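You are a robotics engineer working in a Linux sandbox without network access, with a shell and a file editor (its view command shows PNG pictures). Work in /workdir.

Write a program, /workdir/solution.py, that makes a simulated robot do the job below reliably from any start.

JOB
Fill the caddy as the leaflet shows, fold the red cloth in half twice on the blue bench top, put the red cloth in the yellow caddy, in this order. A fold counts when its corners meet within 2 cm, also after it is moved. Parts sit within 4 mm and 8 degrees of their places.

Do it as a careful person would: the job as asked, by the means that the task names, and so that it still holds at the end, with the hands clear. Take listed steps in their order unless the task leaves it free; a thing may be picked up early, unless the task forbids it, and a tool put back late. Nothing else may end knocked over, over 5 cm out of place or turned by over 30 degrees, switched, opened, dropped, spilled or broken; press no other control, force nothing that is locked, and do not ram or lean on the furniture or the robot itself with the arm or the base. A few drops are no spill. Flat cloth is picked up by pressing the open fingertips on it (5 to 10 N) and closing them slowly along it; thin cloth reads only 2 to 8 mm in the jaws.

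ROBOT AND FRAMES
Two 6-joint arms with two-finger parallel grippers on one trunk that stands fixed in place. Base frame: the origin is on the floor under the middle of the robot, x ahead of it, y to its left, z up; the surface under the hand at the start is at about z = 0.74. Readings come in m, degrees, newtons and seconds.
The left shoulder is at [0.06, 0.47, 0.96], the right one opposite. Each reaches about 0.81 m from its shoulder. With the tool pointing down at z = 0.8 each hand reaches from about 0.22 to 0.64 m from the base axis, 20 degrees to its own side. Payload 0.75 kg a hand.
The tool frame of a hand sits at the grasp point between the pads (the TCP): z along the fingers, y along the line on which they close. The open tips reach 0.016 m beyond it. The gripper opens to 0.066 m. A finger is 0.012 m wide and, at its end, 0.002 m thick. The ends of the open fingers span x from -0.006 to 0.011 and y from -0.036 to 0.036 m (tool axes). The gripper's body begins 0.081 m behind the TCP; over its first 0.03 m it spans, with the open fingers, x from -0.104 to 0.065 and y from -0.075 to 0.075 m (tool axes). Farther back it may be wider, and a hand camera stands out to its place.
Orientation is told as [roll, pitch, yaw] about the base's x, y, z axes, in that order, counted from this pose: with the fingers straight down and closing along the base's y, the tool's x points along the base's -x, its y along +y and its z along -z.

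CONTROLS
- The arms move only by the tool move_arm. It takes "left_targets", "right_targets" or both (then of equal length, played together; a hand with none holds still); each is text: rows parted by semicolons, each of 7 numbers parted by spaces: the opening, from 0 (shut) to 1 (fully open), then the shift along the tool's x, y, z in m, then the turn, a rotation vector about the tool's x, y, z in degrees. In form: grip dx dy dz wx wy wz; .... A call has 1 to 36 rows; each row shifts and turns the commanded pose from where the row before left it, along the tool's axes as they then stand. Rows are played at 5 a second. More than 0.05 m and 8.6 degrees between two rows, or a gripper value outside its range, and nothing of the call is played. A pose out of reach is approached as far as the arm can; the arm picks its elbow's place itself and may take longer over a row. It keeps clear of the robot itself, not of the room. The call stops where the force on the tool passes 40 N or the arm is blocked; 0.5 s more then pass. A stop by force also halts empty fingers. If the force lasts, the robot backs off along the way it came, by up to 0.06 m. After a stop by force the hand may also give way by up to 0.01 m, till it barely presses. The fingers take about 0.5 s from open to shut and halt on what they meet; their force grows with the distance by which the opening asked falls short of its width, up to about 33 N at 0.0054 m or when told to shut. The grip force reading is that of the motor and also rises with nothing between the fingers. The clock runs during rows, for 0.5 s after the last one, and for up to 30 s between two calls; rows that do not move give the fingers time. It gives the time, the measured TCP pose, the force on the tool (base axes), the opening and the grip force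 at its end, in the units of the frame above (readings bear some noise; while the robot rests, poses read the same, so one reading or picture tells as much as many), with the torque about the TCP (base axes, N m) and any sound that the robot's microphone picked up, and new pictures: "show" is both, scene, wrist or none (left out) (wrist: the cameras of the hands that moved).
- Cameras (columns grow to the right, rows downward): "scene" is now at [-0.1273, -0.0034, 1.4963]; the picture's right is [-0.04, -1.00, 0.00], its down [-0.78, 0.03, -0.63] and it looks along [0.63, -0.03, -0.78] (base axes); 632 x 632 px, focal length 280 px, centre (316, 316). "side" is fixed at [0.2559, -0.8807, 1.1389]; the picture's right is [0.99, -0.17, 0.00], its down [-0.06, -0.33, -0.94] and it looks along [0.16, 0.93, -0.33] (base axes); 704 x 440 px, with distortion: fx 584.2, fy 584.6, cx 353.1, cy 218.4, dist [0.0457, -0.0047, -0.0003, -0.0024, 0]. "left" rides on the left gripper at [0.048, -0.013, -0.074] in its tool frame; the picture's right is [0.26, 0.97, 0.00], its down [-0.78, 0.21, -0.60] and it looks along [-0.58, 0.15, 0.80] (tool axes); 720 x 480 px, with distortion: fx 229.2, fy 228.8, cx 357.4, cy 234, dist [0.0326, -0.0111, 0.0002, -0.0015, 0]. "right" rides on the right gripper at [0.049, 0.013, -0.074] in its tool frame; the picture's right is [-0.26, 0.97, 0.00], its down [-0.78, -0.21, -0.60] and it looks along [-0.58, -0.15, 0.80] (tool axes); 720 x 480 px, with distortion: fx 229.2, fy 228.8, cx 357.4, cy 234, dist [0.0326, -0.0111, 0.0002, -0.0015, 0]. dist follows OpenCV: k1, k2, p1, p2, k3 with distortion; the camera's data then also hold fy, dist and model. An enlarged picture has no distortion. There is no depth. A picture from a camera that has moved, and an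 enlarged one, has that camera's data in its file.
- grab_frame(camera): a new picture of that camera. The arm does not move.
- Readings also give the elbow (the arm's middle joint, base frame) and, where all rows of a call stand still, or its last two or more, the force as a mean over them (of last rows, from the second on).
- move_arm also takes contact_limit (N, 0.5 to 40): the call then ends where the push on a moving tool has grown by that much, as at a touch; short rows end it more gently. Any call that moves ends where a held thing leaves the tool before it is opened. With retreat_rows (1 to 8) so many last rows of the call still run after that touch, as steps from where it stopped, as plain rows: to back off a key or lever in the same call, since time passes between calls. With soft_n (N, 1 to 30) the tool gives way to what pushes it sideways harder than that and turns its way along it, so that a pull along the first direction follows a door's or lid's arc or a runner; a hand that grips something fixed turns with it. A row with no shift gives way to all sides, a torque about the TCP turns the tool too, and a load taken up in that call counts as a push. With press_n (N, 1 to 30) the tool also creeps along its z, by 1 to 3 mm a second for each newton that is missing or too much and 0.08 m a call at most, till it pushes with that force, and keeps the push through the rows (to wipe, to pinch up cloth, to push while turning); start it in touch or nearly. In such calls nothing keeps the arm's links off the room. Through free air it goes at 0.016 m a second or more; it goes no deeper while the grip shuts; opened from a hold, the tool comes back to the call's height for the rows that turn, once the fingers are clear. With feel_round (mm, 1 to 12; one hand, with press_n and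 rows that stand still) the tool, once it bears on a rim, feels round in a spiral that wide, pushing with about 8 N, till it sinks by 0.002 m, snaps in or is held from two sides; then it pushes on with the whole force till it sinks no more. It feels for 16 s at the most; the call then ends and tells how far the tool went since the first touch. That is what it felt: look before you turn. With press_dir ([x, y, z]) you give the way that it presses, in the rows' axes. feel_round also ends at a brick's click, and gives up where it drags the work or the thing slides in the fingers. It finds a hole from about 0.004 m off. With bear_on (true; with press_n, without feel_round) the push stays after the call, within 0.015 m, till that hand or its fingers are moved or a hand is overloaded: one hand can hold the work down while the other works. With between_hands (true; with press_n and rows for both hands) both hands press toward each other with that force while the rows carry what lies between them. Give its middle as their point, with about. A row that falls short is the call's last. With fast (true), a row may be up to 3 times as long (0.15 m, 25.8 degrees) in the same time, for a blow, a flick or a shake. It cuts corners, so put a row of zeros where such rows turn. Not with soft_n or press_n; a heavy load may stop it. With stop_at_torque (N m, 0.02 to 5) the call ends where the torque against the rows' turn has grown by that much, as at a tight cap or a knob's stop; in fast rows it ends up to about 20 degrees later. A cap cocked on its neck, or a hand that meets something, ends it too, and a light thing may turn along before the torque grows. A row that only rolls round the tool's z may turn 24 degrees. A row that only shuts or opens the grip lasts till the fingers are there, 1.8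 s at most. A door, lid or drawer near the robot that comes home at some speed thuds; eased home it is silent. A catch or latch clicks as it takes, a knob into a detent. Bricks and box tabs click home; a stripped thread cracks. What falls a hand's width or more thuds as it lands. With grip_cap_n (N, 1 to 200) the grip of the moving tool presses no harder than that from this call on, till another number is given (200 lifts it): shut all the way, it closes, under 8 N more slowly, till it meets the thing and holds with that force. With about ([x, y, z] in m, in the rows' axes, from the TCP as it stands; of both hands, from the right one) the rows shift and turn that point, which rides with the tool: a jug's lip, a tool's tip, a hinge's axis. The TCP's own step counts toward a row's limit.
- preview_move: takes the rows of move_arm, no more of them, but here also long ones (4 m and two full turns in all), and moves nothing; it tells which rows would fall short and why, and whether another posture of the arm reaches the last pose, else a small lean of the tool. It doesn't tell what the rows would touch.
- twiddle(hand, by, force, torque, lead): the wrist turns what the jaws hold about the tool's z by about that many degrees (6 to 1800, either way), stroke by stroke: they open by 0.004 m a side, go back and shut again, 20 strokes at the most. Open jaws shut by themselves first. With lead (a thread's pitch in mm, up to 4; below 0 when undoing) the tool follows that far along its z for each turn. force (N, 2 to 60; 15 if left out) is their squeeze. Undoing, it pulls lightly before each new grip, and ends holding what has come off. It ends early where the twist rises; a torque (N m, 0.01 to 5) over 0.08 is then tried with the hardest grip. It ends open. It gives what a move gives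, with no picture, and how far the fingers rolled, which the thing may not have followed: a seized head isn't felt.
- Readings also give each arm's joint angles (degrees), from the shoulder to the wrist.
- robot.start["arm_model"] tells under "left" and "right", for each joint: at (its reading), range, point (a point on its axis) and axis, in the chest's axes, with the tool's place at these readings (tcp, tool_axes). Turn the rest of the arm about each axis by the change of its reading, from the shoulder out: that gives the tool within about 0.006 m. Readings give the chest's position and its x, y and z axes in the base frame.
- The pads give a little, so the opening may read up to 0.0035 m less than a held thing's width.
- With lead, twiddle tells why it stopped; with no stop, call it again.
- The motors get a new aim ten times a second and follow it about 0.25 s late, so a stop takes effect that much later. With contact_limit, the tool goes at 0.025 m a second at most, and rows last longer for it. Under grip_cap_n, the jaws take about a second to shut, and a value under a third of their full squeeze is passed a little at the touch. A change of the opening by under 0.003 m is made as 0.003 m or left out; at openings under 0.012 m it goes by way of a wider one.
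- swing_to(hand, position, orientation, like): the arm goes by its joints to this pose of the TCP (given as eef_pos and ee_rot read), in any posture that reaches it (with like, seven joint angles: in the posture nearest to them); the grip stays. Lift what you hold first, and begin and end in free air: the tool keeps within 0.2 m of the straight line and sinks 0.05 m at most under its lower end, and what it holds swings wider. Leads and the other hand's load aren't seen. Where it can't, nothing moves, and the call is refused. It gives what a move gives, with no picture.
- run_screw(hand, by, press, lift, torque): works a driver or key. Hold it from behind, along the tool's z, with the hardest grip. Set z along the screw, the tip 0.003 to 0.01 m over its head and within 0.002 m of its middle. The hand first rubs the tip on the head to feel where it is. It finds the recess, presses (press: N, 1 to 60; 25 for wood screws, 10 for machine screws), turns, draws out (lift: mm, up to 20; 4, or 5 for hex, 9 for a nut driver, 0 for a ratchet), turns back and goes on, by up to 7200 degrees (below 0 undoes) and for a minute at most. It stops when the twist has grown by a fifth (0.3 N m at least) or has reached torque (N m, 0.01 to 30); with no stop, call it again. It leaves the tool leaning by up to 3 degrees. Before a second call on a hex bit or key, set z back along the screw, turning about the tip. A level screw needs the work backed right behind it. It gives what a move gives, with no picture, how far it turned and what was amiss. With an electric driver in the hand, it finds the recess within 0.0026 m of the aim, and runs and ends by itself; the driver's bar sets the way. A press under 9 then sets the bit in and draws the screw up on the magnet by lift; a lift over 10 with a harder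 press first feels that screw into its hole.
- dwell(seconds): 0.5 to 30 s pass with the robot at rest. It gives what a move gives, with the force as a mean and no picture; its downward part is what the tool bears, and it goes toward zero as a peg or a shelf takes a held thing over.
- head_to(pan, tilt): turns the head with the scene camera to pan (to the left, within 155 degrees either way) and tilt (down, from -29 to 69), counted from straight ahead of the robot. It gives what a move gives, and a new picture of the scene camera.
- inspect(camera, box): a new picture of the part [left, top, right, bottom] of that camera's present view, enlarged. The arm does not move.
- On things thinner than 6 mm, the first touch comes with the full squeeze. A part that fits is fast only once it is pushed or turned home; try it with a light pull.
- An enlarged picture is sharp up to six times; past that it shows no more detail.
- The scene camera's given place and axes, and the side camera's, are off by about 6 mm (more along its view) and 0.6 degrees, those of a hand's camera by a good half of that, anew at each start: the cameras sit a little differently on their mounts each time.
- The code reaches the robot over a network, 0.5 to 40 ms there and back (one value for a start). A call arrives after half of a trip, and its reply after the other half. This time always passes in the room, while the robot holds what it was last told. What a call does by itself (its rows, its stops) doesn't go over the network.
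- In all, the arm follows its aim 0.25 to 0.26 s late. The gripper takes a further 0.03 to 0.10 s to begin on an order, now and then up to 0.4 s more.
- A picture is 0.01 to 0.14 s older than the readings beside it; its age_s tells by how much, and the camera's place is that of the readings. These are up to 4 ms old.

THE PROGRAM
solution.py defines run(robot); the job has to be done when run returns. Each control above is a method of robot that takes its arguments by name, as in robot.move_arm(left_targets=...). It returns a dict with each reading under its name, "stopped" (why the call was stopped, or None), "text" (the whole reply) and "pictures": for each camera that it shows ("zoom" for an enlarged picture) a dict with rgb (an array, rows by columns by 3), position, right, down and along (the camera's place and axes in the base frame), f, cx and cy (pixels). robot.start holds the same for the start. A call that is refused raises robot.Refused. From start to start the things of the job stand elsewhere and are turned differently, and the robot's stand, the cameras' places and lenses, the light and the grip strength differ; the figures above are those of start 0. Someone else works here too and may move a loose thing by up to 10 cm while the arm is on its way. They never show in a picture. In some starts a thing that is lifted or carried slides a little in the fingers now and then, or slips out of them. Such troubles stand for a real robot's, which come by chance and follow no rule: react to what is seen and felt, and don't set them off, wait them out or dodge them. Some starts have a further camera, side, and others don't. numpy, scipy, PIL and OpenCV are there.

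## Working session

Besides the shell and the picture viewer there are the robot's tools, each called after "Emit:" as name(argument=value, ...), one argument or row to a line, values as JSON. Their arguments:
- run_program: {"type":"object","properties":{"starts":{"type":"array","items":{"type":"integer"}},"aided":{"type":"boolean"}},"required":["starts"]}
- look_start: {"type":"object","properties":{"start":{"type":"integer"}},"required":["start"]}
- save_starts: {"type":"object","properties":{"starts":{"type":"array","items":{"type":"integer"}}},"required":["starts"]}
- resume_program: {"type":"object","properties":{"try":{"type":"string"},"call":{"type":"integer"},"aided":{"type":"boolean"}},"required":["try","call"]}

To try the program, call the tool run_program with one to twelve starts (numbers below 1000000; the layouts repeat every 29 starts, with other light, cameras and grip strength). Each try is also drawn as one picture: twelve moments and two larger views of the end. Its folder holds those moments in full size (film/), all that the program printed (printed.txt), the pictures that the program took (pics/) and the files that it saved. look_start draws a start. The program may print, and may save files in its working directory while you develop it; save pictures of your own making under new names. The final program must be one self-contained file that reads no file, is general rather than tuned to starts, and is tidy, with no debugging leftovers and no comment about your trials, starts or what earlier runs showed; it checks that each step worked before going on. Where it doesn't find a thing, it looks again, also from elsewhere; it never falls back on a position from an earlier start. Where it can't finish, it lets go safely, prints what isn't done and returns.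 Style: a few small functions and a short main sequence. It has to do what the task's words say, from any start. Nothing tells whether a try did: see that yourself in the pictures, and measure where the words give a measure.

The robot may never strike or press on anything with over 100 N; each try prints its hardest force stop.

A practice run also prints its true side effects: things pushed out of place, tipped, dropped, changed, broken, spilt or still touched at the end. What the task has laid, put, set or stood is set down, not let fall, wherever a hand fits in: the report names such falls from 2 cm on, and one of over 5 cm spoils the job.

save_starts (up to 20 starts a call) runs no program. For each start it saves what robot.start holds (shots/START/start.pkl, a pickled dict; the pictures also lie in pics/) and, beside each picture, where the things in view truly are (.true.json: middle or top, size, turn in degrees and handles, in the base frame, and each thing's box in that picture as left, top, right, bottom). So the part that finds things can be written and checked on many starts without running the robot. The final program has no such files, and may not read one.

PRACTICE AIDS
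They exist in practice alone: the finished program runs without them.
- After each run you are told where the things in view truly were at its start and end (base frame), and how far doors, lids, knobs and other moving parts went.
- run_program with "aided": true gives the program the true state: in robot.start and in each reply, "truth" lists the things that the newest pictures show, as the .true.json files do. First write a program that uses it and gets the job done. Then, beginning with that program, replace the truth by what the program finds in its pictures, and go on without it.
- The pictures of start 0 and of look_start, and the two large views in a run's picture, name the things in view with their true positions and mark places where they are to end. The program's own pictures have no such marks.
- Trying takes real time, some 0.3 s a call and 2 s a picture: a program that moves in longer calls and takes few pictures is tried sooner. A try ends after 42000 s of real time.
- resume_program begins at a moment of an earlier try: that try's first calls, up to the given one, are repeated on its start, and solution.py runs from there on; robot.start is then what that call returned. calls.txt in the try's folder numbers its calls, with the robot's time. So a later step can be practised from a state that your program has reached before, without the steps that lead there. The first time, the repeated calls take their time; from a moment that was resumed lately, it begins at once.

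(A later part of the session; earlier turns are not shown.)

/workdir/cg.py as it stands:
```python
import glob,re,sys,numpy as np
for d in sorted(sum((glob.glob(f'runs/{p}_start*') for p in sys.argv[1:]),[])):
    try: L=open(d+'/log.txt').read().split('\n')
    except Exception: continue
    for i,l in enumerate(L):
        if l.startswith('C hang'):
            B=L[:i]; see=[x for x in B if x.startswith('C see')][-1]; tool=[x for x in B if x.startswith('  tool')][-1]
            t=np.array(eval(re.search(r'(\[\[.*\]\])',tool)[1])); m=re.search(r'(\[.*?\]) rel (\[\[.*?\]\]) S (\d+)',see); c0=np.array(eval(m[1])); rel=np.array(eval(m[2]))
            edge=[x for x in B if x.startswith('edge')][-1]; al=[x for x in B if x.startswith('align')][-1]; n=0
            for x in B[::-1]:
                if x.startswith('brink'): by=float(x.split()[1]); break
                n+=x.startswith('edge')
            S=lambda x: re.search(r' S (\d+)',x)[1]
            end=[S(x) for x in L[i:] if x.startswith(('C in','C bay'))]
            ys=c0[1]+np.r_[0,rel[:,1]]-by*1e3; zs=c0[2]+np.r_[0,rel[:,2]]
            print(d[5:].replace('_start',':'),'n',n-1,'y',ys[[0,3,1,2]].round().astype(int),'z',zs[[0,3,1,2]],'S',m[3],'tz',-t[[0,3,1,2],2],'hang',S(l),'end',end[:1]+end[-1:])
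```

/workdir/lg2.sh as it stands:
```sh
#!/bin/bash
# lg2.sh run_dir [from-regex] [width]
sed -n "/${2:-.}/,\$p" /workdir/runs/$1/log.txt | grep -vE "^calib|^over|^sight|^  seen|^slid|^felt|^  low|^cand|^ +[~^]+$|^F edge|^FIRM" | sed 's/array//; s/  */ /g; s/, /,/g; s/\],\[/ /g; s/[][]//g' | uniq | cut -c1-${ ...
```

Emit:
run_program(
  starts=[147,152,157,159,160,161,162,163,170,172,150,169],
  aided=true,
)

```text
start 147: the program ran to its end; ended at 660 s after 577 calls; force stops 0; side effects: none; picture: runs/115_start147/film.png
truly, at the start (base frame, m): red capped bottle middle [0.282, -0.304, 0.782], turned -56.0 degrees; green capped bottle middle [0.397, -0.052, 0.782], turned 5.0 degrees; blue capped bottle middle [0.317, -0.368, 0.782], turned 23.0 degrees; purple capped bottle middle [0.464, -0.014, 0.782], turned 4.0 degrees; small spirit bottle middle [0.246, -0.028, 0.785], turned -48.0 degrees; thermometer case middle [0.563, -0.085, 0.807], turned -83.0 degrees; black labelling marker middle [0.558, -0.037, 0.807], turned -83.0 degrees; red cloth middle [0.399, 0.239, 0.741], its own corners [[0.24, 0.434, 0.741], [0.25, 0.052, 0.742], [0.549, 0.05, 0.741], [0.539, 0.432, 0.741]], 100% lying open; blue bench top top [0.56, 0.105, 0.74], turned -90.0 degrees; yellow caddy top [0.516, -0.311, 0.745], turned 104.0 degrees; yellow caddy middle [0.509, -0.284, 0.757], turned 104.0 degrees; pen stand middle [0.561, -0.061, 0.755], turned -83.0 degrees
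truly, at the end (base frame, m): red capped bottle middle [0.597, -0.178, 0.787], turned -39.0 degrees; green capped bottle middle [0.551, -0.185, 0.787], turned 29.0 degrees; blue capped bottle middle [0.504, -0.19, 0.787], turned 81.0 degrees; purple capped bottle middle [0.457, -0.197, 0.787], turned -10.0 degrees; small spirit bottle middle [0.42, -0.203, 0.789], turned -84.0 degrees; thermometer case middle [0.393, -0.225, 0.807], turned -92.0 degrees; black labelling marker middle [0.388, -0.19, 0.808], turned -89.0 degrees; red cloth middle [0.51, -0.313, 0.755], its own corners [[0.451, -0.412, 0.752], [0.461, -0.404, 0.746], [0.447, -0.404, 0.748], [0.457, -0.404, 0.75]], 26% lying open; blue bench top top [0.56, 0.105, 0.74], turned -90.0 degrees; yellow caddy top [0.518, -0.318, 0.745], turned 99.0 degrees; blue cool pack middle [0.31, -0.905, 0.748], turned -6.0 degrees

start 152: the program ran to its end; ended at 709 s after 621 calls; force stops 0; side effects: none; picture: runs/115_start152/film.png
truly, at the start (base frame, m): red capped bottle middle [0.364, -0.163, 0.782], turned 6.0 degrees; green capped bottle middle [0.26, -0.416, 0.782], turned 12.0 degrees; blue capped bottle middle [0.33, -0.567, 0.782], turned -50.0 degrees; purple capped bottle middle [0.254, -0.258, 0.782], turned 51.0 degrees; small spirit bottle middle [0.254, -0.187, 0.785], turned 55.0 degrees; thermometer case middle [0.611, -0.166, 0.807], turned -106.0 degrees; black labelling marker middle [0.625, -0.12, 0.807], turned -106.0 degrees; red cloth middle [0.384, 0.06, 0.741], its own corners [[0.226, 0.256, 0.741], [0.234, -0.127, 0.742], [0.533, -0.13, 0.741], [0.525, 0.252, 0.741]], 100% lying open; blue bench top top [0.56, -0.045, 0.74], turned -90.0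 degrees; yellow caddy top [0.455, -0.322, 0.745], turned -90.0 degrees; yellow caddy middle [0.455, -0.35, 0.757], turned -90.0 degrees; pen stand middle [0.618, -0.143, 0.755], turned -106.0 degrees
truly, at the end (base frame, m): red capped bottle middle [0.359, -0.448, 0.787], turned -40.0 degrees; green capped bottle middle [0.407, -0.449, 0.787], turned -34.0 degrees; blue capped bottle middle [0.454, -0.449, 0.787], turned -17.0 degrees; purple capped bottle middle [0.501, -0.449, 0.787], turned 5.0 degrees; small spirit bottle middle [0.537, -0.449, 0.789], turned -41.0 degrees; thermometer case middle [0.568, -0.431, 0.807], turned -146.0 degrees; black labelling marker middle [0.568, -0.466, 0.808], turned -125.0 degrees; red cloth middle [0.452, -0.325, 0.758], its own corners [[0.537, -0.252, 0.752], [0.526, -0.246, 0.746], [0.542, -0.251, 0.748], [0.525, -0.249, 0.749]], 25% lying open; blue bench top top [0.56, -0.045, 0.74], turned -90.0 degrees; yellow caddy top [0.459, -0.321, 0.745], turned -90.0 degrees

start 157: the program ran to its end; ended at 824 s after 716 calls; force stops 0; side effects: none; picture: runs/115_start157/film.png
truly, at the start (base frame, m): red capped bottle middle [0.269, -0.446, 0.782], turned -63.0 degrees; green capped bottle middle [0.274, -0.356, 0.782], turned -107.0 degrees; blue capped bottle middle [0.263, -0.554, 0.782], turned -49.0 degrees; purple capped bottle middle [0.42, -0.227, 0.782], turned 9.0 degrees; small spirit bottle middle [0.35, -0.222, 0.785], turned 122.0 degrees; thermometer case middle [0.643, -0.229, 0.807], turned -94.0 degrees; black labelling marker middle [0.646, -0.181, 0.807], turned -94.0 degrees; red cloth middle [0.415, 0.072, 0.741], its own corners [[0.259, 0.269, 0.741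], [0.263, -0.113, 0.742], [0.562, -0.119, 0.741], [0.558, 0.263, 0.741]], 100% lying open; blue bench top top [0.56, -0.095, 0.74], turned -90.0 degrees; yellow caddy top [0.467, -0.477, 0.745], turned 75.0 degrees; yellow caddy middle [0.474, -0.45, 0.757], turned 75.0 degrees; leaflet middle [0.682, 0.089, 0.873], turned -89.0 degrees; pen stand middle [0.645, -0.205, 0.755], turned -94.0 degrees
truly, at the end (base frame, m): red capped bottle middle [0.6, -0.406, 0.787], turned -48.0 degrees; green capped bottle middle [0.558, -0.392, 0.787], turned -93.0 degrees; blue capped bottle middle [0.513, -0.376, 0.787], turned 15.0 degrees; purple capped bottle middle [0.469, -0.359, 0.787], turned -5.0 degrees; small spirit bottle middle [0.433, -0.347, 0.789], turned 96.0 degrees; thermometer case middle [0.399, -0.354, 0.807], turned -87.0 degrees; black labelling marker middle [0.411, -0.321, 0.807], turned -108.0 degrees; red cloth middle [0.398, 0.451, 0.754], its own corners [[0.382, 0.52, 0.772], [0.353, 0.381, 0.757], [0.325, 0.377, 0.743], [0.356, 0.47, 0.763]], 21% lying open; blue bench top top [0.56, -0.095, 0.74], turned -90.0 degrees; yellow caddy top [0.465, -0.494, 0.745], turned 71.0 degrees; yellow caddy middle [0.475, -0.468, 0.757], turned 71.0 degrees

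start 159: the program ran to its end; ended at 638 s after 561 calls; force stops 0; side effects: none; picture: runs/115_start159/film.png
truly, at the start (base frame, m): red capped bottle middle [0.285, -0.339, 0.782], turned -99.0 degrees; green capped bottle middle [0.22, -0.378, 0.782], turned 176.0 degrees; blue capped bottle middle [0.285, -0.238, 0.782], turned -159.0 degrees; purple capped bottle middle [0.408, -0.484, 0.782], turned 85.0 degrees; small spirit bottle middle [0.252, -0.16, 0.785], turned 67.0 degrees; thermometer case middle [0.606, -0.09, 0.807], turned -92.0 degrees; black labelling marker middle [0.608, -0.042, 0.807], turned -92.0 degrees; red cloth middle [0.387, 0.146, 0.741], its own corners [[0.242, 0.352, 0.741], [0.225, -0.031, 0.742], [0.523, -0.053, 0.741], [0.54, 0.328, 0.741]], 100% lying open; blue bench top top [0.56, 0.005, 0.74], turned -90.0 degrees; yellow caddy top [0.455, -0.272, 0.745], turned -90.0 degrees; yellow caddy middle [0.455, -0.3, 0.757], turned -90.0 degrees; pen stand middle [0.607, -0.066, 0.755], turned -92.0 degrees; leaflet middle [0.76, 0.035, 0.873], turned -87.0 degrees
truly, at the end (base frame, m): red capped bottle middle [0.358, -0.409, 0.787], turned -121.0 degrees; green capped bottle middle [0.405, -0.408, 0.787], turned 156.0 degrees; blue capped bottle middle [0.452, -0.406, 0.787], turned 162.0 degrees; purple capped bottle middle [0.499, -0.405, 0.787], turned 98.0 degrees; small spirit bottle middle [0.537, -0.405, 0.789], turned -32.0 degrees; thermometer case middle [0.565, -0.387, 0.807], turned -143.0 degrees; black labelling marker middle [0.567, -0.422, 0.807], turned -84.0 degrees; red cloth middle [0.448, -0.287, 0.758], its own corners [[0.524, -0.206, 0.753], [0.521, -0.205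, 0.746], [0.54, -0.212, 0.747], [0.511, -0.206, 0.756]], 25% lying open; blue bench top top [0.56, 0.005, 0.74], turned -90.0 degrees; yellow caddy top [0.454, -0.278, 0.745], turned -89.0 degrees

start 160: the program ran to its end; ended at 651 s after 574 calls; force stops 0; side effects: none; picture: runs/115_start160/film.png
truly, at the start (base frame, m): red capped bottle middle [0.269, -0.39, 0.782], turned 78.0 degrees; green capped bottle middle [0.504, -0.156, 0.782], turned 27.0 degrees; blue capped bottle middle [0.258, -0.124, 0.782], turned -127.0 degrees; purple capped bottle middle [0.266, -0.27, 0.782], turned -100.0 degrees; small spirit bottle middle [0.333, -0.142, 0.785], turned -177.0 degrees; thermometer case middle [0.601, -0.099, 0.807], turned -97.0 degrees; black labelling marker middle [0.606, -0.051, 0.807], turned -97.0 degrees; red cloth middle [0.405, 0.165, 0.741], its own corners [[0.226, 0.342, 0.741], [0.277, -0.037, 0.742], [0.574, -0.007, 0.741], [0.524, 0.372, 0.741]], 100% lying open; blue bench top top [0.56, 0.005, 0.74], turned -90.0 degrees; yellow caddy top [0.47, -0.416, 0.745], turned 52.0 degrees; pen stand middle [0.603, -0.075, 0.755], turned -97.0 degrees; yellow caddy middle [0.487, -0.394, 0.757], turned 52.0 degrees; leaflet middle [0.771, 0.074, 0.873], turned -85.0 degrees
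truly, at the end (base frame, m): red capped bottle middle [0.627, -0.376, 0.787], turned 82.0 degrees; green capped bottle middle [0.593, -0.347, 0.787], turned 17.0 degrees; blue capped bottle middle [0.557, -0.316, 0.787], turned -161.0 degrees; purple capped bottle middle [0.521, -0.287, 0.787], turned -129.0 degrees; small spirit bottle middle [0.493, -0.263, 0.789], turned 164.0 degrees; thermometer case middle [0.458, -0.256, 0.807], turned -96.0 degrees; black labelling marker middle [0.481, -0.229, 0.808], turned -138.0 degrees; red cloth middle [0.479, -0.415, 0.755], its own corners [[0.369, -0.43, 0.752], [0.37, -0.426, 0.746], [0.362, -0.425, 0.747], [0.375, -0.433, 0.75]], 26% lying open; blue bench top top [0.56, 0.005, 0.74], turned -90.0 degrees; yellow caddy top [0.47, -0.411, 0.745], turned 50.0 degrees

start 161: the program ran to its end; ended at 676 s after 591 calls; force stops 0; side effects: none; picture: runs/115_start161/film.png
truly, at the start (base frame, m): red capped bottle middle [0.245, -0.377, 0.782], turned -179.0 degrees; green capped bottle middle [0.29, -0.186, 0.782], turned -55.0 degrees; blue capped bottle middle [0.268, -0.467, 0.782], turned 67.0 degrees; purple capped bottle middle [0.285, -0.256, 0.782], turned -70.0 degrees; small spirit bottle middle [0.296, -0.33, 0.785], turned 51.0 degrees; thermometer case middle [0.594, -0.124, 0.807], turned -88.0 degrees; black labelling marker middle [0.593, -0.076, 0.807], turned -88.0 degrees; red cloth middle [0.383, 0.118, 0.741], its own corners [[0.239, 0.324, 0.741], [0.221, -0.058, 0.742], [0.518, -0.081, 0.741], [0.537, 0.3, 0.741]], 100% lying open; blue bench top top [0.56, 0.005, 0.74], turned -90.0 degrees; yellow caddy top [0.521, -0.32, 0.745], turned -121.0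 degrees; yellow caddy middle [0.507, -0.344, 0.757], turned -121.0 degrees; pen stand middle [0.593, -0.1, 0.755], turned -88.0 degrees; leaflet middle [0.765, 0.106, 0.873], turned -94.0 degrees
truly, at the end (base frame, m): red capped bottle middle [0.376, -0.378, 0.787], turned 169.0 degrees; green capped bottle middle [0.417, -0.402, 0.787], turned -93.0 degrees; blue capped bottle middle [0.457, -0.425, 0.787], turned 77.0 degrees; purple capped bottle middle [0.499, -0.447, 0.787], turned -115.0 degrees; small spirit bottle middle [0.53, -0.466, 0.789], turned 52.0 degrees; thermometer case middle [0.566, -0.465, 0.807], turned -157.0 degrees; black labelling marker middle [0.548, -0.496, 0.808], turned -130.0 degrees; red cloth middle [0.471, -0.313, 0.761], its own corners [[0.55, -0.25, 0.746], [0.558, -0.3, 0.746], [0.571, -0.288, 0.746], [0.546, -0.266, 0.746]], 22% lying open; blue bench top top [0.56, 0.005, 0.74], turned -90.0 degrees; yellow caddy top [0.525, -0.315, 0.745], turned -120.0 degrees

start 162: the program ran to its end; ended at 742 s after 642 calls; force stops 0; side effects: none; picture: runs/115_start162/film.png
truly, at the start (base frame, m): red capped bottle middle [0.284, -0.278, 0.782], turned 172.0 degrees; green capped bottle middle [0.231, 0.011, 0.782], turned -156.0 degrees; blue capped bottle middle [0.329, -0.41, 0.782], turned 44.0 degrees; purple capped bottle middle [0.265, -0.171, 0.782], turned 130.0 degrees; small spirit bottle middle [0.48, -0.023, 0.785], turned 166.0 degrees; thermometer case middle [0.608, 0.017, 0.807], turned -90.0 degrees; black labelling marker middle [0.608, 0.065, 0.807], turned -90.0 degrees; red cloth middle [0.415, 0.232, 0.741], its own corners [[0.245, 0.417, 0.741], [0.277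, 0.036, 0.742], [0.576, 0.052, 0.741], [0.544, 0.433, 0.741]], 100% lying open; blue bench top top [0.56, 0.105, 0.74], turned -90.0 degrees; yellow caddy top [0.455, -0.172, 0.745], turned -90.0 degrees; yellow caddy middle [0.455, -0.2, 0.757], turned -90.0 degrees; pen stand middle [0.608, 0.041, 0.755], turned -90.0 degrees
truly, at the end (base frame, m): red capped bottle middle [0.377, -0.301, 0.787], turned 174.0 degrees; green capped bottle middle [0.423, -0.294, 0.787], turned 173.0 degrees; blue capped bottle middle [0.47, -0.289, 0.787], turned 62.0 degrees; purple capped bottle middle [0.517, -0.282, 0.787], turned 108.0 degrees; small spirit bottle middle [0.554, -0.277, 0.789], turned -162.0 degrees; thermometer case middle [0.581, -0.255, 0.807], turned -137.0 degrees; black labelling marker middle [0.586, -0.289, 0.807], turned -119.0 degrees; red cloth middle [0.454, -0.174, 0.757], its own corners [[0.516, -0.085, 0.752], [0.515, -0.079, 0.746], [0.53, -0.082, 0.747], [0.509, -0.087, 0.75]], 24% lying open; blue bench top top [0.56, 0.105, 0.74], turned -90.0 degrees; yellow caddy top [0.458, -0.16, 0.745], turned -82.0 degrees; blue cool pack middle [0.31, -0.905, 0.748], turned -6.0 degrees

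start 163: the program ran to its end; ended at 753 s after 651 calls; force stops 0; side effects: none; picture: runs/115_start163/film.png
truly, at the start (base frame, m): red capped bottle middle [0.262, -0.442, 0.782], turned -156.0 degrees; green capped bottle middle [0.267, -0.274, 0.782], turned 77.0 degrees; blue capped bottle middle [0.276, -0.057, 0.782], turned 17.0 degrees; purple capped bottle middle [0.418, -0.019, 0.782], turned -122.0 degrees; small spirit bottle middle [0.265, -0.354, 0.785], turned -49.0 degrees; thermometer case middle [0.607, 0.036, 0.807], turned -88.0 degrees; black labelling marker middle [0.605, 0.084, 0.807], turned -88.0 degrees; red cloth middle [0.407, 0.264, 0.741], its own corners [[0.26, 0.468, 0.741], [0.247, 0.086, 0.742], [0.545, 0.067, 0.741], [0.558, 0.448, 0.741]], 100% lying open; blue bench top top [0.56, 0.105, 0.74], turned -90.0 degrees; yellow caddy top [0.531, -0.277, 0.745], turned 139.0 degrees; yellow caddy middle [0.51, -0.259, 0.757], turned 139.0 degrees
truly, at the end (base frame, m): red capped bottle middle [0.512, -0.113, 0.787], turned 174.0 degrees; green capped bottle middle [0.479, -0.147, 0.787], turned 43.0 degrees; blue capped bottle middle [0.446, -0.18, 0.787], turned -39.0 degrees; purple capped bottle middle [0.413, -0.213, 0.787], turned -142.0 degrees; small spirit bottle middle [0.386, -0.24, 0.789], turned -55.0 degrees; thermometer case middle [0.378, -0.274, 0.807], turned -134.0 degrees; black labelling marker middle [0.352, -0.249, 0.807], turned -147.0 degrees; red cloth middle [0.536, -0.273, 0.755], its own corners [[0.542, -0.387, 0.752], [0.548, -0.378, 0.746], [0.541, -0.383, 0.746], [0.543, -0.382, 0.75]], 24% lying open; blue bench top top [0.56, 0.105, 0.74], turned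 -90.0 degrees; yellow caddy top [0.533, -0.274, 0.745], turned 135.0 degrees; blue cool pack middle [0.31, -0.905, 0.748], turned -6.0 degrees

start 170: the program ran to its end; ended at 691 s after 605 calls; force stops 0; side effects: none; picture: runs/115_start170/film.png
truly, at the start (base frame, m): red capped bottle middle [0.274, -0.332, 0.782], turned -130.0 degrees; green capped bottle middle [0.273, -0.052, 0.782], turned -88.0 degrees; blue capped bottle middle [0.34, -0.419, 0.782], turned 169.0 degrees; purple capped bottle middle [0.272, -0.188, 0.782], turned 21.0 degrees; small spirit bottle middle [0.237, -0.244, 0.785], turned 54.0 degrees; thermometer case middle [0.599, -0.02, 0.807], turned -84.0 degrees; black labelling marker middle [0.595, 0.027, 0.807], turned -84.0 degrees; red cloth middle [0.403, 0.221, 0.741], its own corners [[0.24, 0.412, 0.741], [0.259, 0.03, 0.742], [0.557, 0.036, 0.741], [0.539, 0.417, 0.741]], 100% lying open; blue bench top top [0.56, 0.105, 0.74], turned -90.0 degrees; yellow caddy top [0.455, -0.172, 0.745], turned -90.0 degrees; yellow caddy middle [0.455, -0.2, 0.757], turned -90.0 degrees
truly, at the end (base frame, m): red capped bottle middle [0.377, -0.302, 0.787], turned -122.0 degrees; green capped bottle middle [0.424, -0.295, 0.787], turned -119.0 degrees; blue capped bottle middle [0.47, -0.289, 0.787], turned -174.0 degrees; purple capped bottle middle [0.517, -0.283, 0.787], turned -2.0 degrees; small spirit bottle middle [0.555, -0.277, 0.789], turned 72.0 degrees; thermometer case middle [0.582, -0.256, 0.807], turned -131.0 degrees; black labelling marker middle [0.587, -0.291, 0.807], turned -117.0 degrees; red cloth middle [0.461, -0.154, 0.751], its own corners [[0.527, -0.067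, 0.752], [0.522, -0.061, 0.746], [0.533, -0.064, 0.747], [0.523, -0.065, 0.75]], 27% lying open; blue bench top top [0.56, 0.105, 0.74], turned -90.0 degrees; yellow caddy top [0.459, -0.161, 0.745], turned -83.0 degrees; blue cool pack middle [0.31, -0.905, 0.748], turned -6.0 degrees

start 172: the program ran to its end; ended at 394 s after 356 calls; force stops 0; side effects: none; picture: runs/115_start172/film.png
truly, at the start (base frame, m): red capped bottle middle [0.286, -0.228, 0.782], turned -8.0 degrees; green capped bottle middle [0.275, -0.078, 0.782], turned -94.0 degrees; blue capped bottle middle [0.281, -0.354, 0.782], turned 61.0 degrees; purple capped bottle middle [0.536, -0.022, 0.782], turned -164.0 degrees; small spirit bottle middle [0.361, -0.014, 0.785], turned -85.0 degrees; thermometer case middle [0.612, 0.018, 0.807], turned -93.0 degrees; black labelling marker middle [0.615, 0.066, 0.807], turned -93.0 degrees; red cloth middle [0.413, 0.227, 0.741], its own corners [[0.25, 0.419, 0.741], [0.268, 0.037, 0.742], [0.566, 0.041, 0.741], [0.549, 0.423, 0.741]], 100% lying open; blue bench top top [0.56, 0.105, 0.74], turned -90.0 degrees; yellow caddy top [0.515, -0.244, 0.745], turned 166.0 degrees; yellow caddy middle [0.488, -0.237, 0.757], turned 166.0 degrees; pen stand middle [0.613, 0.042, 0.755], turned -93.0 degrees
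truly, at the end (base frame, m): red capped bottle middle [0.416, -0.117, 0.787], turned -18.0 degrees; green capped bottle middle [0.404, -0.162, 0.787], turned -114.0 degrees; blue capped bottle middle [0.392, -0.208, 0.787], turned 71.0 degrees; purple capped bottle middle [0.38, -0.252, 0.787], turned -164.0 degrees; small spirit bottle middle [0.371, -0.289, 0.789], turned -110.0 degrees; thermometer case middle [0.381, -0.323, 0.807], turned -136.0 degrees; black labelling marker middle [0.617, 0.07, 0.808], turned -85.0 degrees; red cloth middle [0.413, 0.227, 0.741], its own corners [[0.25, 0.419, 0.741], [0.268, 0.037, 0.742], [0.566, 0.041, 0.741], [0.549, 0.423, 0.741]], 100% lying open; blue bench top top [0.56, 0.105, 0.74], turned -90.0 degrees; yellow caddy top [0.515, -0.244, 0.745], turned 166.0 degrees; blue cool pack middle [0.31, -0.905, 0.748], turned -6.0 degrees

start 150: the program ran to its end; ended at 736 s after 599 calls; force stops 0; side effects: none; picture: runs/115_start150/film.png
truly, at the start (base frame, m): red capped bottle middle [0.425, -0.064, 0.782], turned -15.0 degrees; green capped bottle middle [0.255, -0.274, 0.782], turned 129.0 degrees; blue capped bottle middle [0.324, -0.402, 0.782], turned 24.0 degrees; purple capped bottle middle [0.341, -0.031, 0.782], turned 10.0 degrees; small spirit bottle middle [0.258, -0.141, 0.785], turned -146.0 degrees; thermometer case middle [0.545, -0.059, 0.807], turned -55.0 degrees; black labelling marker middle [0.518, -0.02, 0.807], turned -55.0 degrees; red cloth middle [0.401, 0.272, 0.741], its own corners [[0.262, 0.482, 0.741], [0.234, 0.1, 0.742], [0.531, 0.069, 0.741], [0.559, 0.45, 0.741]], 100% lying open; blue bench top top [0.56, 0.105, 0.74], turned -90.0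 degrees; yellow caddy top [0.507, -0.285, 0.745], turned 81.0 degrees; pen stand middle [0.531, -0.039, 0.755], turned -55.0 degrees; yellow caddy middle [0.511, -0.257, 0.757], turned 81.0 degrees
truly, at the end (base frame, m): red capped bottle middle [0.632, -0.184, 0.787], turned -17.0 degrees; green capped bottle middle [0.587, -0.174, 0.787], turned 144.0 degrees; blue capped bottle middle [0.54, -0.163, 0.787], turned 64.0 degrees; purple capped bottle middle [0.495, -0.152, 0.787], turned -14.0 degrees; small spirit bottle middle [0.458, -0.145, 0.789], turned -159.0 degrees; thermometer case middle [0.426, -0.156, 0.807], turned -57.0 degrees; black labelling marker middle [0.433, -0.121, 0.807], turned -59.0 degrees; red cloth middle [0.507, -0.284, 0.755], its own corners [[0.42, -0.349, 0.752], [0.416, -0.343, 0.746], [0.408, -0.341, 0.747], [0.425, -0.346, 0.75]], 25% lying open; blue bench top top [0.56, 0.105, 0.74], turned -90.0 degrees; yellow caddy top [0.508, -0.287, 0.745], turned 78.0 degrees; blue cool pack middle [0.31, -0.905, 0.748], turned -6.0 degrees

start 169: the program ran to its end; ended at 710 s after 615 calls; force stops 0; side effects: none; picture: runs/115_start169/film.png
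truly, at the start (base frame, m): red capped bottle middle [0.28, -0.271, 0.782], turned 38.0 degrees; green capped bottle middle [0.263, -0.107, 0.782], turned -157.0 degrees; blue capped bottle middle [0.361, -0.404, 0.782], turned 89.0 degrees; purple capped bottle middle [0.434, -0.023, 0.782], turned 118.0 degrees; small spirit bottle middle [0.528, -0.03, 0.785], turned 12.0 degrees; thermometer case middle [0.597, 0.017, 0.807], turned -102.0 degrees; black labelling marker middle [0.607, 0.064, 0.807], turned -102.0 degrees; red cloth middle [0.386, 0.219, 0.741], its own corners [[0.214, 0.403, 0.741], [0.25, 0.022, 0.742], [0.548, 0.041, 0.741], [0.513, 0.421, 0.741]], 100% lying open; blue bench top top [0.56, 0.105, 0.74], turned -90.0 degrees; yellow caddy top [0.51, -0.223, 0.745], turned 166.0 degrees; yellow caddy middle [0.483, -0.216, 0.757], turned 166.0 degrees; pen stand middle [0.602, 0.04, 0.755], turned -102.0 degrees
truly, at the end (base frame, m): red capped bottle middle [0.423, -0.087, 0.787], turned 36.0 degrees; green capped bottle middle [0.408, -0.131, 0.787], turned 178.0 degrees; blue capped bottle middle [0.393, -0.176, 0.787], turned 115.0 degrees; purple capped bottle middle [0.379, -0.221, 0.787], turned 104.0 degrees; small spirit bottle middle [0.366, -0.257, 0.789], turned -3.0 degrees; thermometer case middle [0.373, -0.291, 0.807], turned -74.0 degrees; black labelling marker middle [0.341, -0.28, 0.808], turned -143.0 degrees; red cloth middle [0.507, -0.218, 0.753], its own corners [[0.555, -0.316, 0.751], [0.56, -0.313, 0.746], [0.555, -0.324, 0.747], [0.558, -0.311, 0.749]], 26% lying open; blue bench top top [0.56, 0.105, 0.74], turned -90.0 degrees; yellow caddy top [0.513, -0.221, 0.745], turned 162.0 degrees; blue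 cool pack middle [0.31, -0.905, 0.748], turned -6.0 degrees
```

```bash
cd /workdir; python3 sm.py 115; python3 cg.py 115; python3 st.py 115
```

```text
147 L2 %re+ FILL@295 {322.9 stopped in row 10 (left hand): the} Q1/0 f1:14/10 d[4,4] f2:15 2h turn:14 hang:16 laid:16 in:14 bay:14 1h bay:14 The job is done.
150 L5 %bl+ %re+ %sp+ FILL@324 {347.7 stopped in row 2 (left hand): the } Q15/11 {391.6 stopped in row 10 (left hand): the} Q9/8 f1:14/11 d[3,8] f2:18 2h turn:17 hang:15 laid:15 in:18 bay:18 2h bay:18 The job is done.
152 L7 {143.6 stopped in row 5 (right hand): the} <ped in row 5 (right hand): the held thing left> %ma- %ma- FILL@358 {380.7 stopped in row 10 (right hand): th} Q-4/1 f1:15/15 d[0,5] f2:17 1h turn:17 hang:16 laid:16 in:17 bay:17 2h bay:17 The job is done.
157 L12 %th- %th- %th- FILL@405 {430.1 stopped in row 10 (right hand): th} Q-5/-4 f1:26/19 d[-7,-1] f2:27 1h turn:42 hang:38 <left hand can't reach [ 0.43 -0.23  0.98]> {676.2 stopped in row 8 (left hand): the } bay:105 <fingers haven't got all the layers of the clot> bay:149 <fingers haven't got all the layers of the clot> bay:157 1h Stopped, because the step 'lay in' doesn't work
159 L14 %bl+ %sp+ ~ma3 FILL@328 {351.4 stopped in row 10 (right hand): th} Q-5/-3 f1:18/19 d[5,14] f2:31 1h turn:30 hang:29 laid:28 in:30 bay:30 1h bay:31 The job is done.
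160 L15 %th+ ~ma1 FILL@344 {369.2 stopped in row 10 (left hand): the} Q-12/-7 f1:14/10 d[4,7] f2:16 1h turn:16 hang:14 laid:14 in:14 bay:14 1h bay:16 The job is done.
161 L16 FILL@292 {318.5 stopped in row 10 (left hand): the} Q1/4 f1:12/13 d[5,3] f2:12 2h turn:12 hang:13 laid:13 in:55 bay:55 2h bay:51 The job is done.
162 L17 %sp- ~th1 ~ma0 FILL@390 {426.9 stopped in row 6 (left hand): the } {430.5 stopped in row 2 (left hand): the } Q0/1 f1:14/15 d[0,9] f2:20 2h turn:20 hang:19 laid:18 in:22 bay:22 2h bay:22 The job is done.
163 L18 %re+ ~th2 ~ma2 FILL@361 {401.6 stopped in row 10 (right hand): th} Q4/0 f1:10/8 d[5,0] f2:12 2h turn:12 hang:15 laid:14 in:11 bay:11 2h bay:12 The job is done.
169 L24 ~th1 ~ma1 FILL@365 {388.1 stopped in row 10 (right hand): th} Q-13/1 f1:12/11 d[0,5] f2:14 2h turn:13 hang:11 laid:12 in:13 bay:13 1h bay:13 The job is done.
170 L25 ~th2 ~ma2 FILL@355 {379.1 stopped in row 10 (right hand): th} Q2/1 f1:15/12 d[-6,-1] f2:16 2h turn:17 hang:15 laid:15 in:11 bay:11 1h bay:11 The job is done.
172 L27 %bl+ %sp- ~th0 <marker is no longer there> <marker is no longer there> <marker is no longer there> <marker is no longer there> <marker is no longer there> <marker is no longer there> <marker is no longer there> Stopped, because the marker isn't in its hole
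115:147 n 1 y [31 24 24 35] z [ 6  4 -8 -9] S 17 tz [49 40 34 43] hang 16 end ['14', '14']
115:150 n 2 y [22 16 21 29] z [ 7  4 -8 -8] S 18 tz [46 40 39 48] hang 15 end ['18', '18']
115:152 n 1 y [20 10 12 24] z [10  4 -3 -8] S 19 tz [27 22 23 29] hang 16 end ['17', '17']
115:157 n 2 y [35 11  7 24] z [ 1  5  0 -1] S 41 tz [25 25 21 29] hang 38 end ['105', '157']
115:159 n 1 y [23 11 21 35] z [  6   4  -8 -10] S 30 tz [36 30 33 38] hang 29 end ['30', '31']
115:160 n 1 y [32 26 28 37] z [  3   2 -11 -11] S 17 tz [36 31 28 39] hang 14 end ['14', '16']
115:161 n 1 y [24 20 18 28] z [  4   3  -8 -10] S 15 tz [38 34 27 39] hang 13 end ['55', '51']
115:162 n 1 y [16  8 14 25] z [ 6  4 -6 -8] S 21 tz [24 19 25 28] hang 19 end ['22', '22']
115:163 n 1 y [28 25 20 26] z [  3   2 -10 -11] S 18 tz [50 43 35 42] hang 15 end ['11', '12']
115:169 n 1 y [28 21 22 32] z [ 8  3 -8 -8] S 17 tz [35 32 29 38] hang 11 end ['13', '13']
115:170 n 1 y [27 20 15 26] z [  3   2  -8 -10] S 19 tz [43 40 35 43] hang 15 end ['11', '11']
115:147 f15:-11,-4 -5,2 -14,1 | t14:-10,-3 -7,4 -14,1 | i14:-13,1 -3,8 -10,1 | e14:-14,2 -3,9 -10,2
115:150 f18:-11,-6 -10,-2 -17,2 | t17:-9,-6 -10,-2 -17,-0 | i18:-9,-1 -13,4 -18,1 | e18:-8,0 -13,5 -18,1
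115:152 f17:-14,2 -8,-1 -16,2 | t17:-15,3 -8,-0 -17,2 | i17:-14,3 -5,-2 -16,1 | e17:-16,5 -5,-1 -17,2
115:157 f27:-17,4 2,-15 -14,5 | t42:-18,6 10,-26 -14,3
115:159 f31:-17,9 -16,6 -29,10 | t30:-16,9 -17,6 -28,10 | i30:-20,7 -15,6 -29,7 | e31:-19,7 -16,6 -29,7
115:160 f16:-10,-5 -8,0 -16,1 | t16:-9,-5 -9,-2 -16,-0 | i14:-7,-4 -8,-1 -14,-2 | e16:-7,-4 -9,-1 -15,-2
115:161 f12:-11,-6 -6,2 -11,2 | t12:-10,-6 -7,0 -11,1 | i55:-3,-18 -44,19 -40,6 | e51:-5,-17 -37,22 -33,7
115:162 f20:-13,7 -11,2 -19,3 | t20:-14,7 -12,1 -20,2 | i22:-13,5 -14,-1 -21,-2 | e22:-14,5 -14,-1 -21,-2
115:163 f12:-8,-5 -2,3 -6,2 | t12:-6,-6 -2,3 -5,1 | i11:-6,-1 2,4 -1,1 | e12:-8,1 2,4 -2,1
115:169 f14:-11,-4 -7,-4 -14,-1 | t13:-10,-2 -7,-4 -13,-1 | i13:-11,-1 -7,-4 -13,-2 | e13:-12,1 -8,-2 -13,-1
115:170 f16:-12,0 -1,-9 -9,-2 | t17:-13,1 -2,-9 -9,-2 | i11:-10,4 -6,-3 -10,1 | e11:-11,4 -6,-2 -10,0
115:172
```

```bash
cd /workdir && for s in 147 150 152 157 159 160 161 162 163 169 170; do echo $s $(./lg2.sh 115_start$s 'SAVE fold1' | sed '/SAVE fold /q' | grep -E "^(edge|align|drift|F shut|F fold2| tool)" | tac | awk '!/^edge/||!e++' | tac | sed 's/ d .*//' | cut -c1-60 | sed 's/$/ |/'); done; echo; ./lg2.sh 115_start172 'stood thermo' | tail -32 | cut -c1-130
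```

```text
147 edge -4.4 -0.3 -1. 0.389 | align -5,6,0 | align -5,0,0 | F shut -2,3,18 1,-7,15 -2,-374,1 0,-385,2 | tool -57,23,-25 -56,-264,220 -58,-274,226 -60,16,-17 0.0027 | drift 0,0,0 2,5,0 0.389 | F fold2 -1,-383,8 -1,-374,5 -6,-377,1 -4,-388,2 |
150 edge 1.3 2.1 -0.5 0.389 | align -3,2,0 | align -2,0,0 | F shut -18,-4,21 -13,-13,15 -15,-380,1 -10,-390,2 | tool -41,15,-23 -40,-269,225 -45,-277,230 -46,12,-13 0.0031 | drift 0,0,0 3,4,0 0.389 | F fold2 -15,-381,5 -11,-374,5 -19,-380,1 -14,-391,2 |
152 edge -2.4 -0.6 -1. 0.393 | align -2,7,0 | align -2,0,0 | F shut -4,-5,20 1,-16,15 2,-381,1 -3,-396,2 | tool -52,13,-19 -57,-273,226 -53,-284,234 -57,8,-8 0.0028 3 | drift 0,2,0 3,9,0 0.393 | F fold2 -2,-389,5 2,-381,4 2,-383,1 -2,-397,2 |
157 edge -0.8 1.1 0.7 0.392 | align 0,3,0 | align -6,0,0 | F shut -24,-7,26 0,-16,17 1,-375,1 -6,-391,2 | tool -35,10,-25 -61,-266,221 -54,-279,230 -59,8,-12 0.0025 | drift 0,3,0 4,12,0 0.392 | F fold2 -22,-393,6 0,-380,5 -1,-377,1 -7,-393,2 |
159 edge -8.4 -2.8 -0.7 0.395 | align -3,1,0 | align 2,0,0 | F shut -5,1,21 -1,-10,13 2,-374,1 -8,-390,1 | tool -52,17,-24 -62,-267,221 -51,-280,231 -56,13,-11 0.0027 | drift -1,1,0 3,8,0 0.395 | F fold2 -6,-385,7 0,-373,4 -3,-385,1 -13,-400,1 |
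160 edge -1.5 1.5 -0.2 0.389 | align -4,1,0 | align -2,0,0 | F shut 3,1,22 6,-9,19 -1,-375,1 3,-384,2 | tool -62,20,-27 -56,-264,220 -60,-272,224 -65,14,-19 0.0025 | drift 0,3,0 2,10,0 0.389 | F fold2 2,-377,7 3,-369,5 -3,-375,1 1,-385,2 |
161 edge -1.9 -0.8 -0.5 0.391 | align -3,3,0 | align 2,0,0 | F shut -11,-3,19 -8,-12,17 -11,-379,1 -5,-390,2 | tool -47,15,-21 -48,-272,223 -54,-281,229 -50,9,-14 0.0029 | drift -1,2,0 3,8,0 0.391 | F fold2 -4,-384,7 -3,-379,5 -11,-379,1 -6,-390,3 |
162 edge 1.1 -2.8 -1.4 0.395 | align -2,0,0 | align 3,0,0 | F shut -7,-11,19 -5,-18,12 0,-384,1 -8,-397,3 | tool -51,8,-13 -58,-278,227 -49,-289,233 -53,6,-4 0.0024 33 | drift -2,2,0 3,8,0 0.395 | F fold2 -7,-387,7 -5,-379,4 -2,-385,1 -9,-398,3 |
163 edge -3.9 -3.1 -0.4 0.387 | align -4,3,0 | align 2,0,0 | F shut -13,-4,16 -12,-12,15 -12,-383,1 -7,-390,3 | tool -47,15,-19 -47,-272,228 -52,-279,230 -48,10,-14 0.003 | drift 0,0,0 2,10,0 0.387 | F fold2 -4,-383,8 -5,-379,5 -12,-377,1 -7,-385,3 |
169 edge 3. -3. -2.5 0.391 | align 0,1,0 | align 4,0,0 | F shut -3,-2,20 -1,-9,14 -3,-378,1 -1,-389,2 | tool -55,15,-22 -55,-272,222 -57,-281,228 -58,13,-13 0.003 | drift 0,0,0 3,5,0 0.391 | F fold2 -8,-382,5 -4,-375,4 -7,-378,1 -5,-389,2 |
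170 edge 5.7 -2.7 -1.9 0.394 | align -4,1,0 | align 3,0,0 | F shut -15,-6,12 -4,-17,13 1,-383,1 0,-396,1 | tool -45,18,-17 -60,-268,228 -58,-278,236 -56,9,-11 0.0031 | drift -2,1,0 2,10,0 0.394 | F fold2 -12,-390,6 -5,-383,5 -2,-380,1 -3,-392,2 |

take marker left 0.23 -12.7 -0.8 -5.5 -0.8 1.3 0. 
the marker is no longer there; trying again
loc marker 0.612 0.081 0.742 (( 2.9,6.8,-3.1),175,6)
plan left  0.38 -0.04 0.74  30. 320. 300.
take marker left 0.28  2.2 -8.7 -6.1 -1.4 2.1 0. 
the marker is no longer there; trying again
loc marker 0.612 0.081 0.742 (( 2.9,6.7,-3.1),175,6)
plan left  0.38 -0.04 0.74  30. 320. 300.
take marker left 0.27 -0.2 -5.8 -5.1 -1.4 0.9 0. 
the marker is no longer there; trying again
loc marker 0.612 0.081 0.742 (( 2.9,6.7,-3.1),175,6)
plan left  0.38 -0.04 0.74  30. 320. 300.
take marker left 0.26 -3.4 -6.6 -2.1 -2.4 1.7 0. 
the marker is no longer there; trying again
loc marker 0.612 0.081 0.742 (( 2.9,6.7,-3.1),175,6)
plan left  0.38 -0.04 0.74  30. 320. 300.
take marker left 0.27 -0.7 -8.8 -3.8 -2.5 1.8 0. 
the marker is no longer there; trying again
loc marker 0.612 0.081 0.742 (( 2.9,6.7,-3.1),175,6)
plan left  0.38 -0.04 0.74  30. 320. 300.
take marker left 0.32 -1.9 -6.7 -2.5 -2. 1.5 0. 
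the marker is no longer there; trying again
Traceback (most recent call last):
 File "solution.py",line 1867,in run
 step(cell)
 File "solution.py",line 1184,in fill
 stow(cell,part)
 File "solution.py",line 1179,in stow
 raise Trouble(f"the {part.name} isn't in its hole")
<run_path>.Trouble: the marker isn't in its hole

Stopped,because the marker isn't in its hole. Not done: fill the caddy,fold the cloth,put the cloth in the caddy,check it all.
```

```bash
cd /workdir && python3 st.py 112 | cut -d'|' -f1 | tr '\n' ';'; echo; for s in 157 159; do echo == $s; ./lg2.sh 115_start$s 'SAVE fill' | sed '/SAVE fold /q' | grep -E "^(C see|Q|drawn|L |F mid|F laid|laid)" | cut -c1-130; done; echo == 157; ./lg2.sh 115_start157 'SAVE fold ' | head -30 | cut -c1-150; echo == 161;  ./lg2.sh 115_start161 'SAVE turned' | tail -22 | head -16| cut -c1-170
```

```text
112:6 f15:-13,-1 0,-4 -9,-3 ;112:12 f18:-14,0 -2,-6 -9,-2 ;112:14 f17:-15,3 -1,-3 -12,0 ;112:15 f23:-7,-5 14,4 10,3 ;112:16 f16:-15,4 -3,-1 -15,2 ;112:19 f12:-11,-5 -6,-4 -9,2 ;112:21 f12:-10,-4 -5,-0 -11,2 ;112:22 f12:-9,-7 -7,-3 -12,-0 ;112:23 f11:-10,-4 -2,-2 -9,-2 ;112:28 f13:-11,-5 -3,-6 -8,-2 ;112:43;112:44 f19:-16,10 -2,2 -14,12 ;
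== 157
C see 406.8 270,267,1 rel 0,-382,1 299,-391,0 299,-9,0 S 492 pairs 299 299 0.743 1.0 
C see 407.9 270,267,1 rel 0,-382,1 299,-391,0 299,-9,0 S 492 pairs 299 299 0.743 1.0 
Q | t6 -5 24,23 =-5 g23 | t6 -5 19,21 =-4 g22
drawn 22,16
L hang left 6,17,-129 13,1,-132 right -2,-6,-132 19,-23,-119 pairs 18 30 bend 0.53,0.65
L down left 98,23,-10 121,6,-10 right 135,7,-5 127,-10,-4 pairs 29 18 bend 0.25,0.71
C see 456.7 451,393,1 rel 31,-379,0 23,-396,1 21,-15,0 S 397 pairs 26 19 0.759 0.53 
C see 458.5 451,393,1 rel 31,-379,0 23,-396,1 21,-15,0 S 397 pairs 26 19 0.759 0.53 
C see 477.8 451,393,1 rel 31,-379,0 23,-396,1 21,-15,0 S 397 pairs 26 19 0.759 0.53 
C see 492.3 428,559,-18 rel 27,-375,19 20,-391,20 20,-11,13 S 392 pairs 26 17 0.759 0.53 
F mid -25,-353,70 -5,-352,49 1,-375,1 -5,-392,2 d -13,31 S 81 0.0025
laid l t 519.5 0.401 0.195 0.768  0.6 0.2 1.2 0. -0.2 0.3 F -9.3,14.8,6.2 gap 0.0025 32.7
F laid -19,-384,36 2,-382,18 2,-380,1 -5,-396,1 d -7,5 S 41 0.0025
C see 527.4 432,170,6 rel 21,16,-5 15,0,-4 22,13,-1 S 27 pairs 26 17 0.776 0.27 
== 159
C see 329.6 234,359,1 rel -17,-383,1 281,-405,0 298,-24,0 S 493 pairs 299 299 0.743 1.0 
C see 330.6 234,359,1 rel -17,-383,1 281,-405,0 298,-24,0 S 493 pairs 299 299 0.743 1.0 
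Q | t6 -3 24,22 =-5 g20 | t6 -3 20,21 =-3 g24
drawn 22,17
L hang left 8,26,-128 18,10,-123 right 10,4,-135 7,-11,-118 pairs 20 23 bend 0.53,0.65
L down left 129,25,-9 133,8,-7 right 130,5,-12 119,-11,-12 pairs 18 19 bend 0.26,0.7
C see 372.6 473,395,1 rel 5,-382,0 -6,-398,0 4,-17,2 S 398 pairs 18 19 0.759 0.52 
C see 374.5 473,395,1 rel 5,-382,0 -6,-398,0 4,-17,2 S 398 pairs 18 19 0.759 0.52 
C see 400.1 473,395,1 rel 5,-382,0 -6,-398,0 4,-17,2 S 398 pairs 18 19 0.759 0.52 
C see 417.1 437,665,-10 rel 1,-380,11 -11,-395,11 3,-13,12 S 395 pairs 18 19 0.759 0.53 
F mid -5,-340,65 -5,-344,42 2,-374,1 -8,-389,1 d -2,39 S 81 0.0024
laid l t 443.9 0.382 0.285 0.767 -0.3 -0.6 -0.4 -0. 0.1 -0.  F -6.9,7.9,5.8 gap 0.0024 30.6
F laid -3,-376,30 0,-376,10 -1,-387,1 -11,-402,2 d 5,19 S 39 0.0024
C see 451.7 431,278,7 rel 3,0,-6 -8,-15,-6 6,12,-3 S 31 pairs 14 19 0.767 0.29 
== 157
SAVE fold 528.2
haul 0.32 21 -0.037 0.122 0.029 0. 0.  0.4 -0.16 0
wall r t 538.0  0.348 -0.458 0.766 -1.9 0.1 -2.6 0.3 0.2 -0.  F -3.8,1.1,3.2 gap 0.0038 33.0
hauled r t 551.1  0.367 -0.042 0.772  5. -3.8 3. -0.7 -0.4 -1.7 F -8.0,-15.4,-1.8 gap 0.0038 32.6
caddy  0.404 -0.17  -2.0 off plan  4. -10. -3. seen  0. -0. 1. -1,0,0,0 0,0,0,0 0,0,0,0 -2,-1,0,0 1,0,0,0 1,-1,0,0 1,-1,0,0
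fingers left 0.96  0.7 -1.1 2.9 -0.1 0.1 -0.2
C see 575.6 432,170,6 rel 21,16,-5 15,0,-4 22,13,-1 S 27 pairs 26 17 0.776 0.27 
SAVE turned 593.3
C see 594.4 325,325,3 rel -11,-41,-2 -16,-23,-1 -11,-36,2 S 42 pairs 38 19 0.775 0.27 
brink 0.5292
off l t 614.0 0.362 0.552 0.736 -5.4 -5.4 -0.7 -0.1 0.5 -0.  F -2.9,-4.7,-3.1 gap 0.0 24.0
C see 620.1 325,325,3 rel -11,-41,-2 -16,-23,-1 -11,-36,2 S 42 pairs 38 19 0.775 0.27 
edge  -50.6 -260.3 35.7 0.195
C see 635.3 377,569,-3 rel -32,-27,0 -26,-11,-6 -30,-22,5 S 42 pairs 38 18 0.776 0.27 
edge -4.6 6.7 -0.4 0.195
C see 647.8 373,564,1 rel -30,-28,-1 -25,-11,-2 -27,-24,4 S 41 pairs 36 18 0.769 0.27 
edge -9. 0. 2.9 0.195
align -2,0,0
under l t 656.2 0.372 0.542 0.735 -0.2 -0.8 -0.6 -0.4 0.1 0.3 F -4.7,-3.2,6.0 gap 0.0659 0.0
shut l t 659.8 0.362 0.546 0.758 -0.4 -1.7 0.9 -0.4 -0.3 -0.3 F 3.7,4.0,-7.1 gap 0.004 32.9
F shut 31,-5,25 8,-28,25 5,-33,18 13,-17,25 d 11,8 S 39 0.004
 tool -21,-2,-25 18,3,-21 1,0,-29 12,-2,-25 0.004 32.9
C hang 664.0 483,445,264 rel -28,-25,-7 -19,-12,4 -23,-24,-1 S 38 pairs 33 19 1.008 0.13 
 tool -24,-4,-25 13,2,-22 -3,-2,-32 9,-4,-25 0.004 33.0
the left hand can't reach  0.43 -0.23 0.98; trying again
STOP 676.2 stopped in row 8 (left hand): the force on the tool changed by as much as was asked; the c (0.451,0.4352,0.7646 -0.3,-1.4,1.4)
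C see 683.2 495,462,53 rel -92,-51,-5 -99,-30,-14 -58,2,-10 S 105 pairs 59 24 0.803 0.18 
C bay 683.2 495,462,53 rel -92,-51,-5 -99,-30,-14 -58,2,-10 S 105 pairs 59 24 0.803 0.18 ('inF',35,613 142,566 77,695 -25,614 -33,544)
C see 684.3 495,462,53 rel -92,-51,-5 -99,-30,-14 -58,2,-10 S 105 pairs 59 24 0.803 0.18 
edge 125.3 -23.7 -34.8 0.195
== 161
SAVE laid 612.6
haul 0.73 25 -0.078 0.122 0.031 -180. 15.  0.508 -0.346 -121
wall r t 625.7  0.334 -0.041 0.771  3.3 2.9 -0.2 0.6 -0.4 -0.1 F -4.2,-5.1,3.3 gap 0.0037 29.6
hauled r t 641.2  0.648 -0.341 0.771 -4.9 1. 0.1 -1. 0.6 2.4 F 13.2,1.6,-5.6 gap 0.0088 28.9
led -15 r t 642.7  0.652 -0.35 0.772  -0.1 -8.2 0.4 -0.3 0.2 -14.4 F 25.2,0.2,-7.2 gap 0.0117 28.9
caddy  0.515 -0.388 -106.0 off plan  7. -42. 15. seen  1. -1. -1. 0,0,0,0 1,1,0,0 1,1,0,0 0,0,0,0 2,1,0,0 1,1,0,0 2,1,0,0
haul 0.06 5 -0.043 -0.122 0.029 -180. 0.  0.508 -0.346 -121
wall r t 660.2  0.41 -0.315 0.767 -0.9 -2.6 -1.8 -0.6 0.3 0.3 F 5.8,2.0,9.1 gap 0.0037 29.5
hauled r t 663.1  0.425 -0.247 0.773 -0. -0.2 3.9 0.1 0.1 0.7 F -7.9,-7.4,-1.5 gap 0.0038 29.2
caddy  0.512 -0.341 -120.0 off plan 4. 5. 1. seen  0. -0. 0. -2,0,0,0 0,2,0,0 -1,2,0,0 -1,2,0,0 -1,1,0,0 -2,0,0,0 -1,0,0,0
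SAVE put_away 672.4
seated purple 1. ((-1. ,0. ,0.5),85,0)
seated blue 1. ((0.3,1.4,0.5),-107,0)
seated green 1. ((-0.5,1.8,0.5),63,0)
seated red 1. ((-0.3,1.1,0.5),161,0)
seated spirit 0.96 ((0.1,0.6,0.5),-82,0)
```

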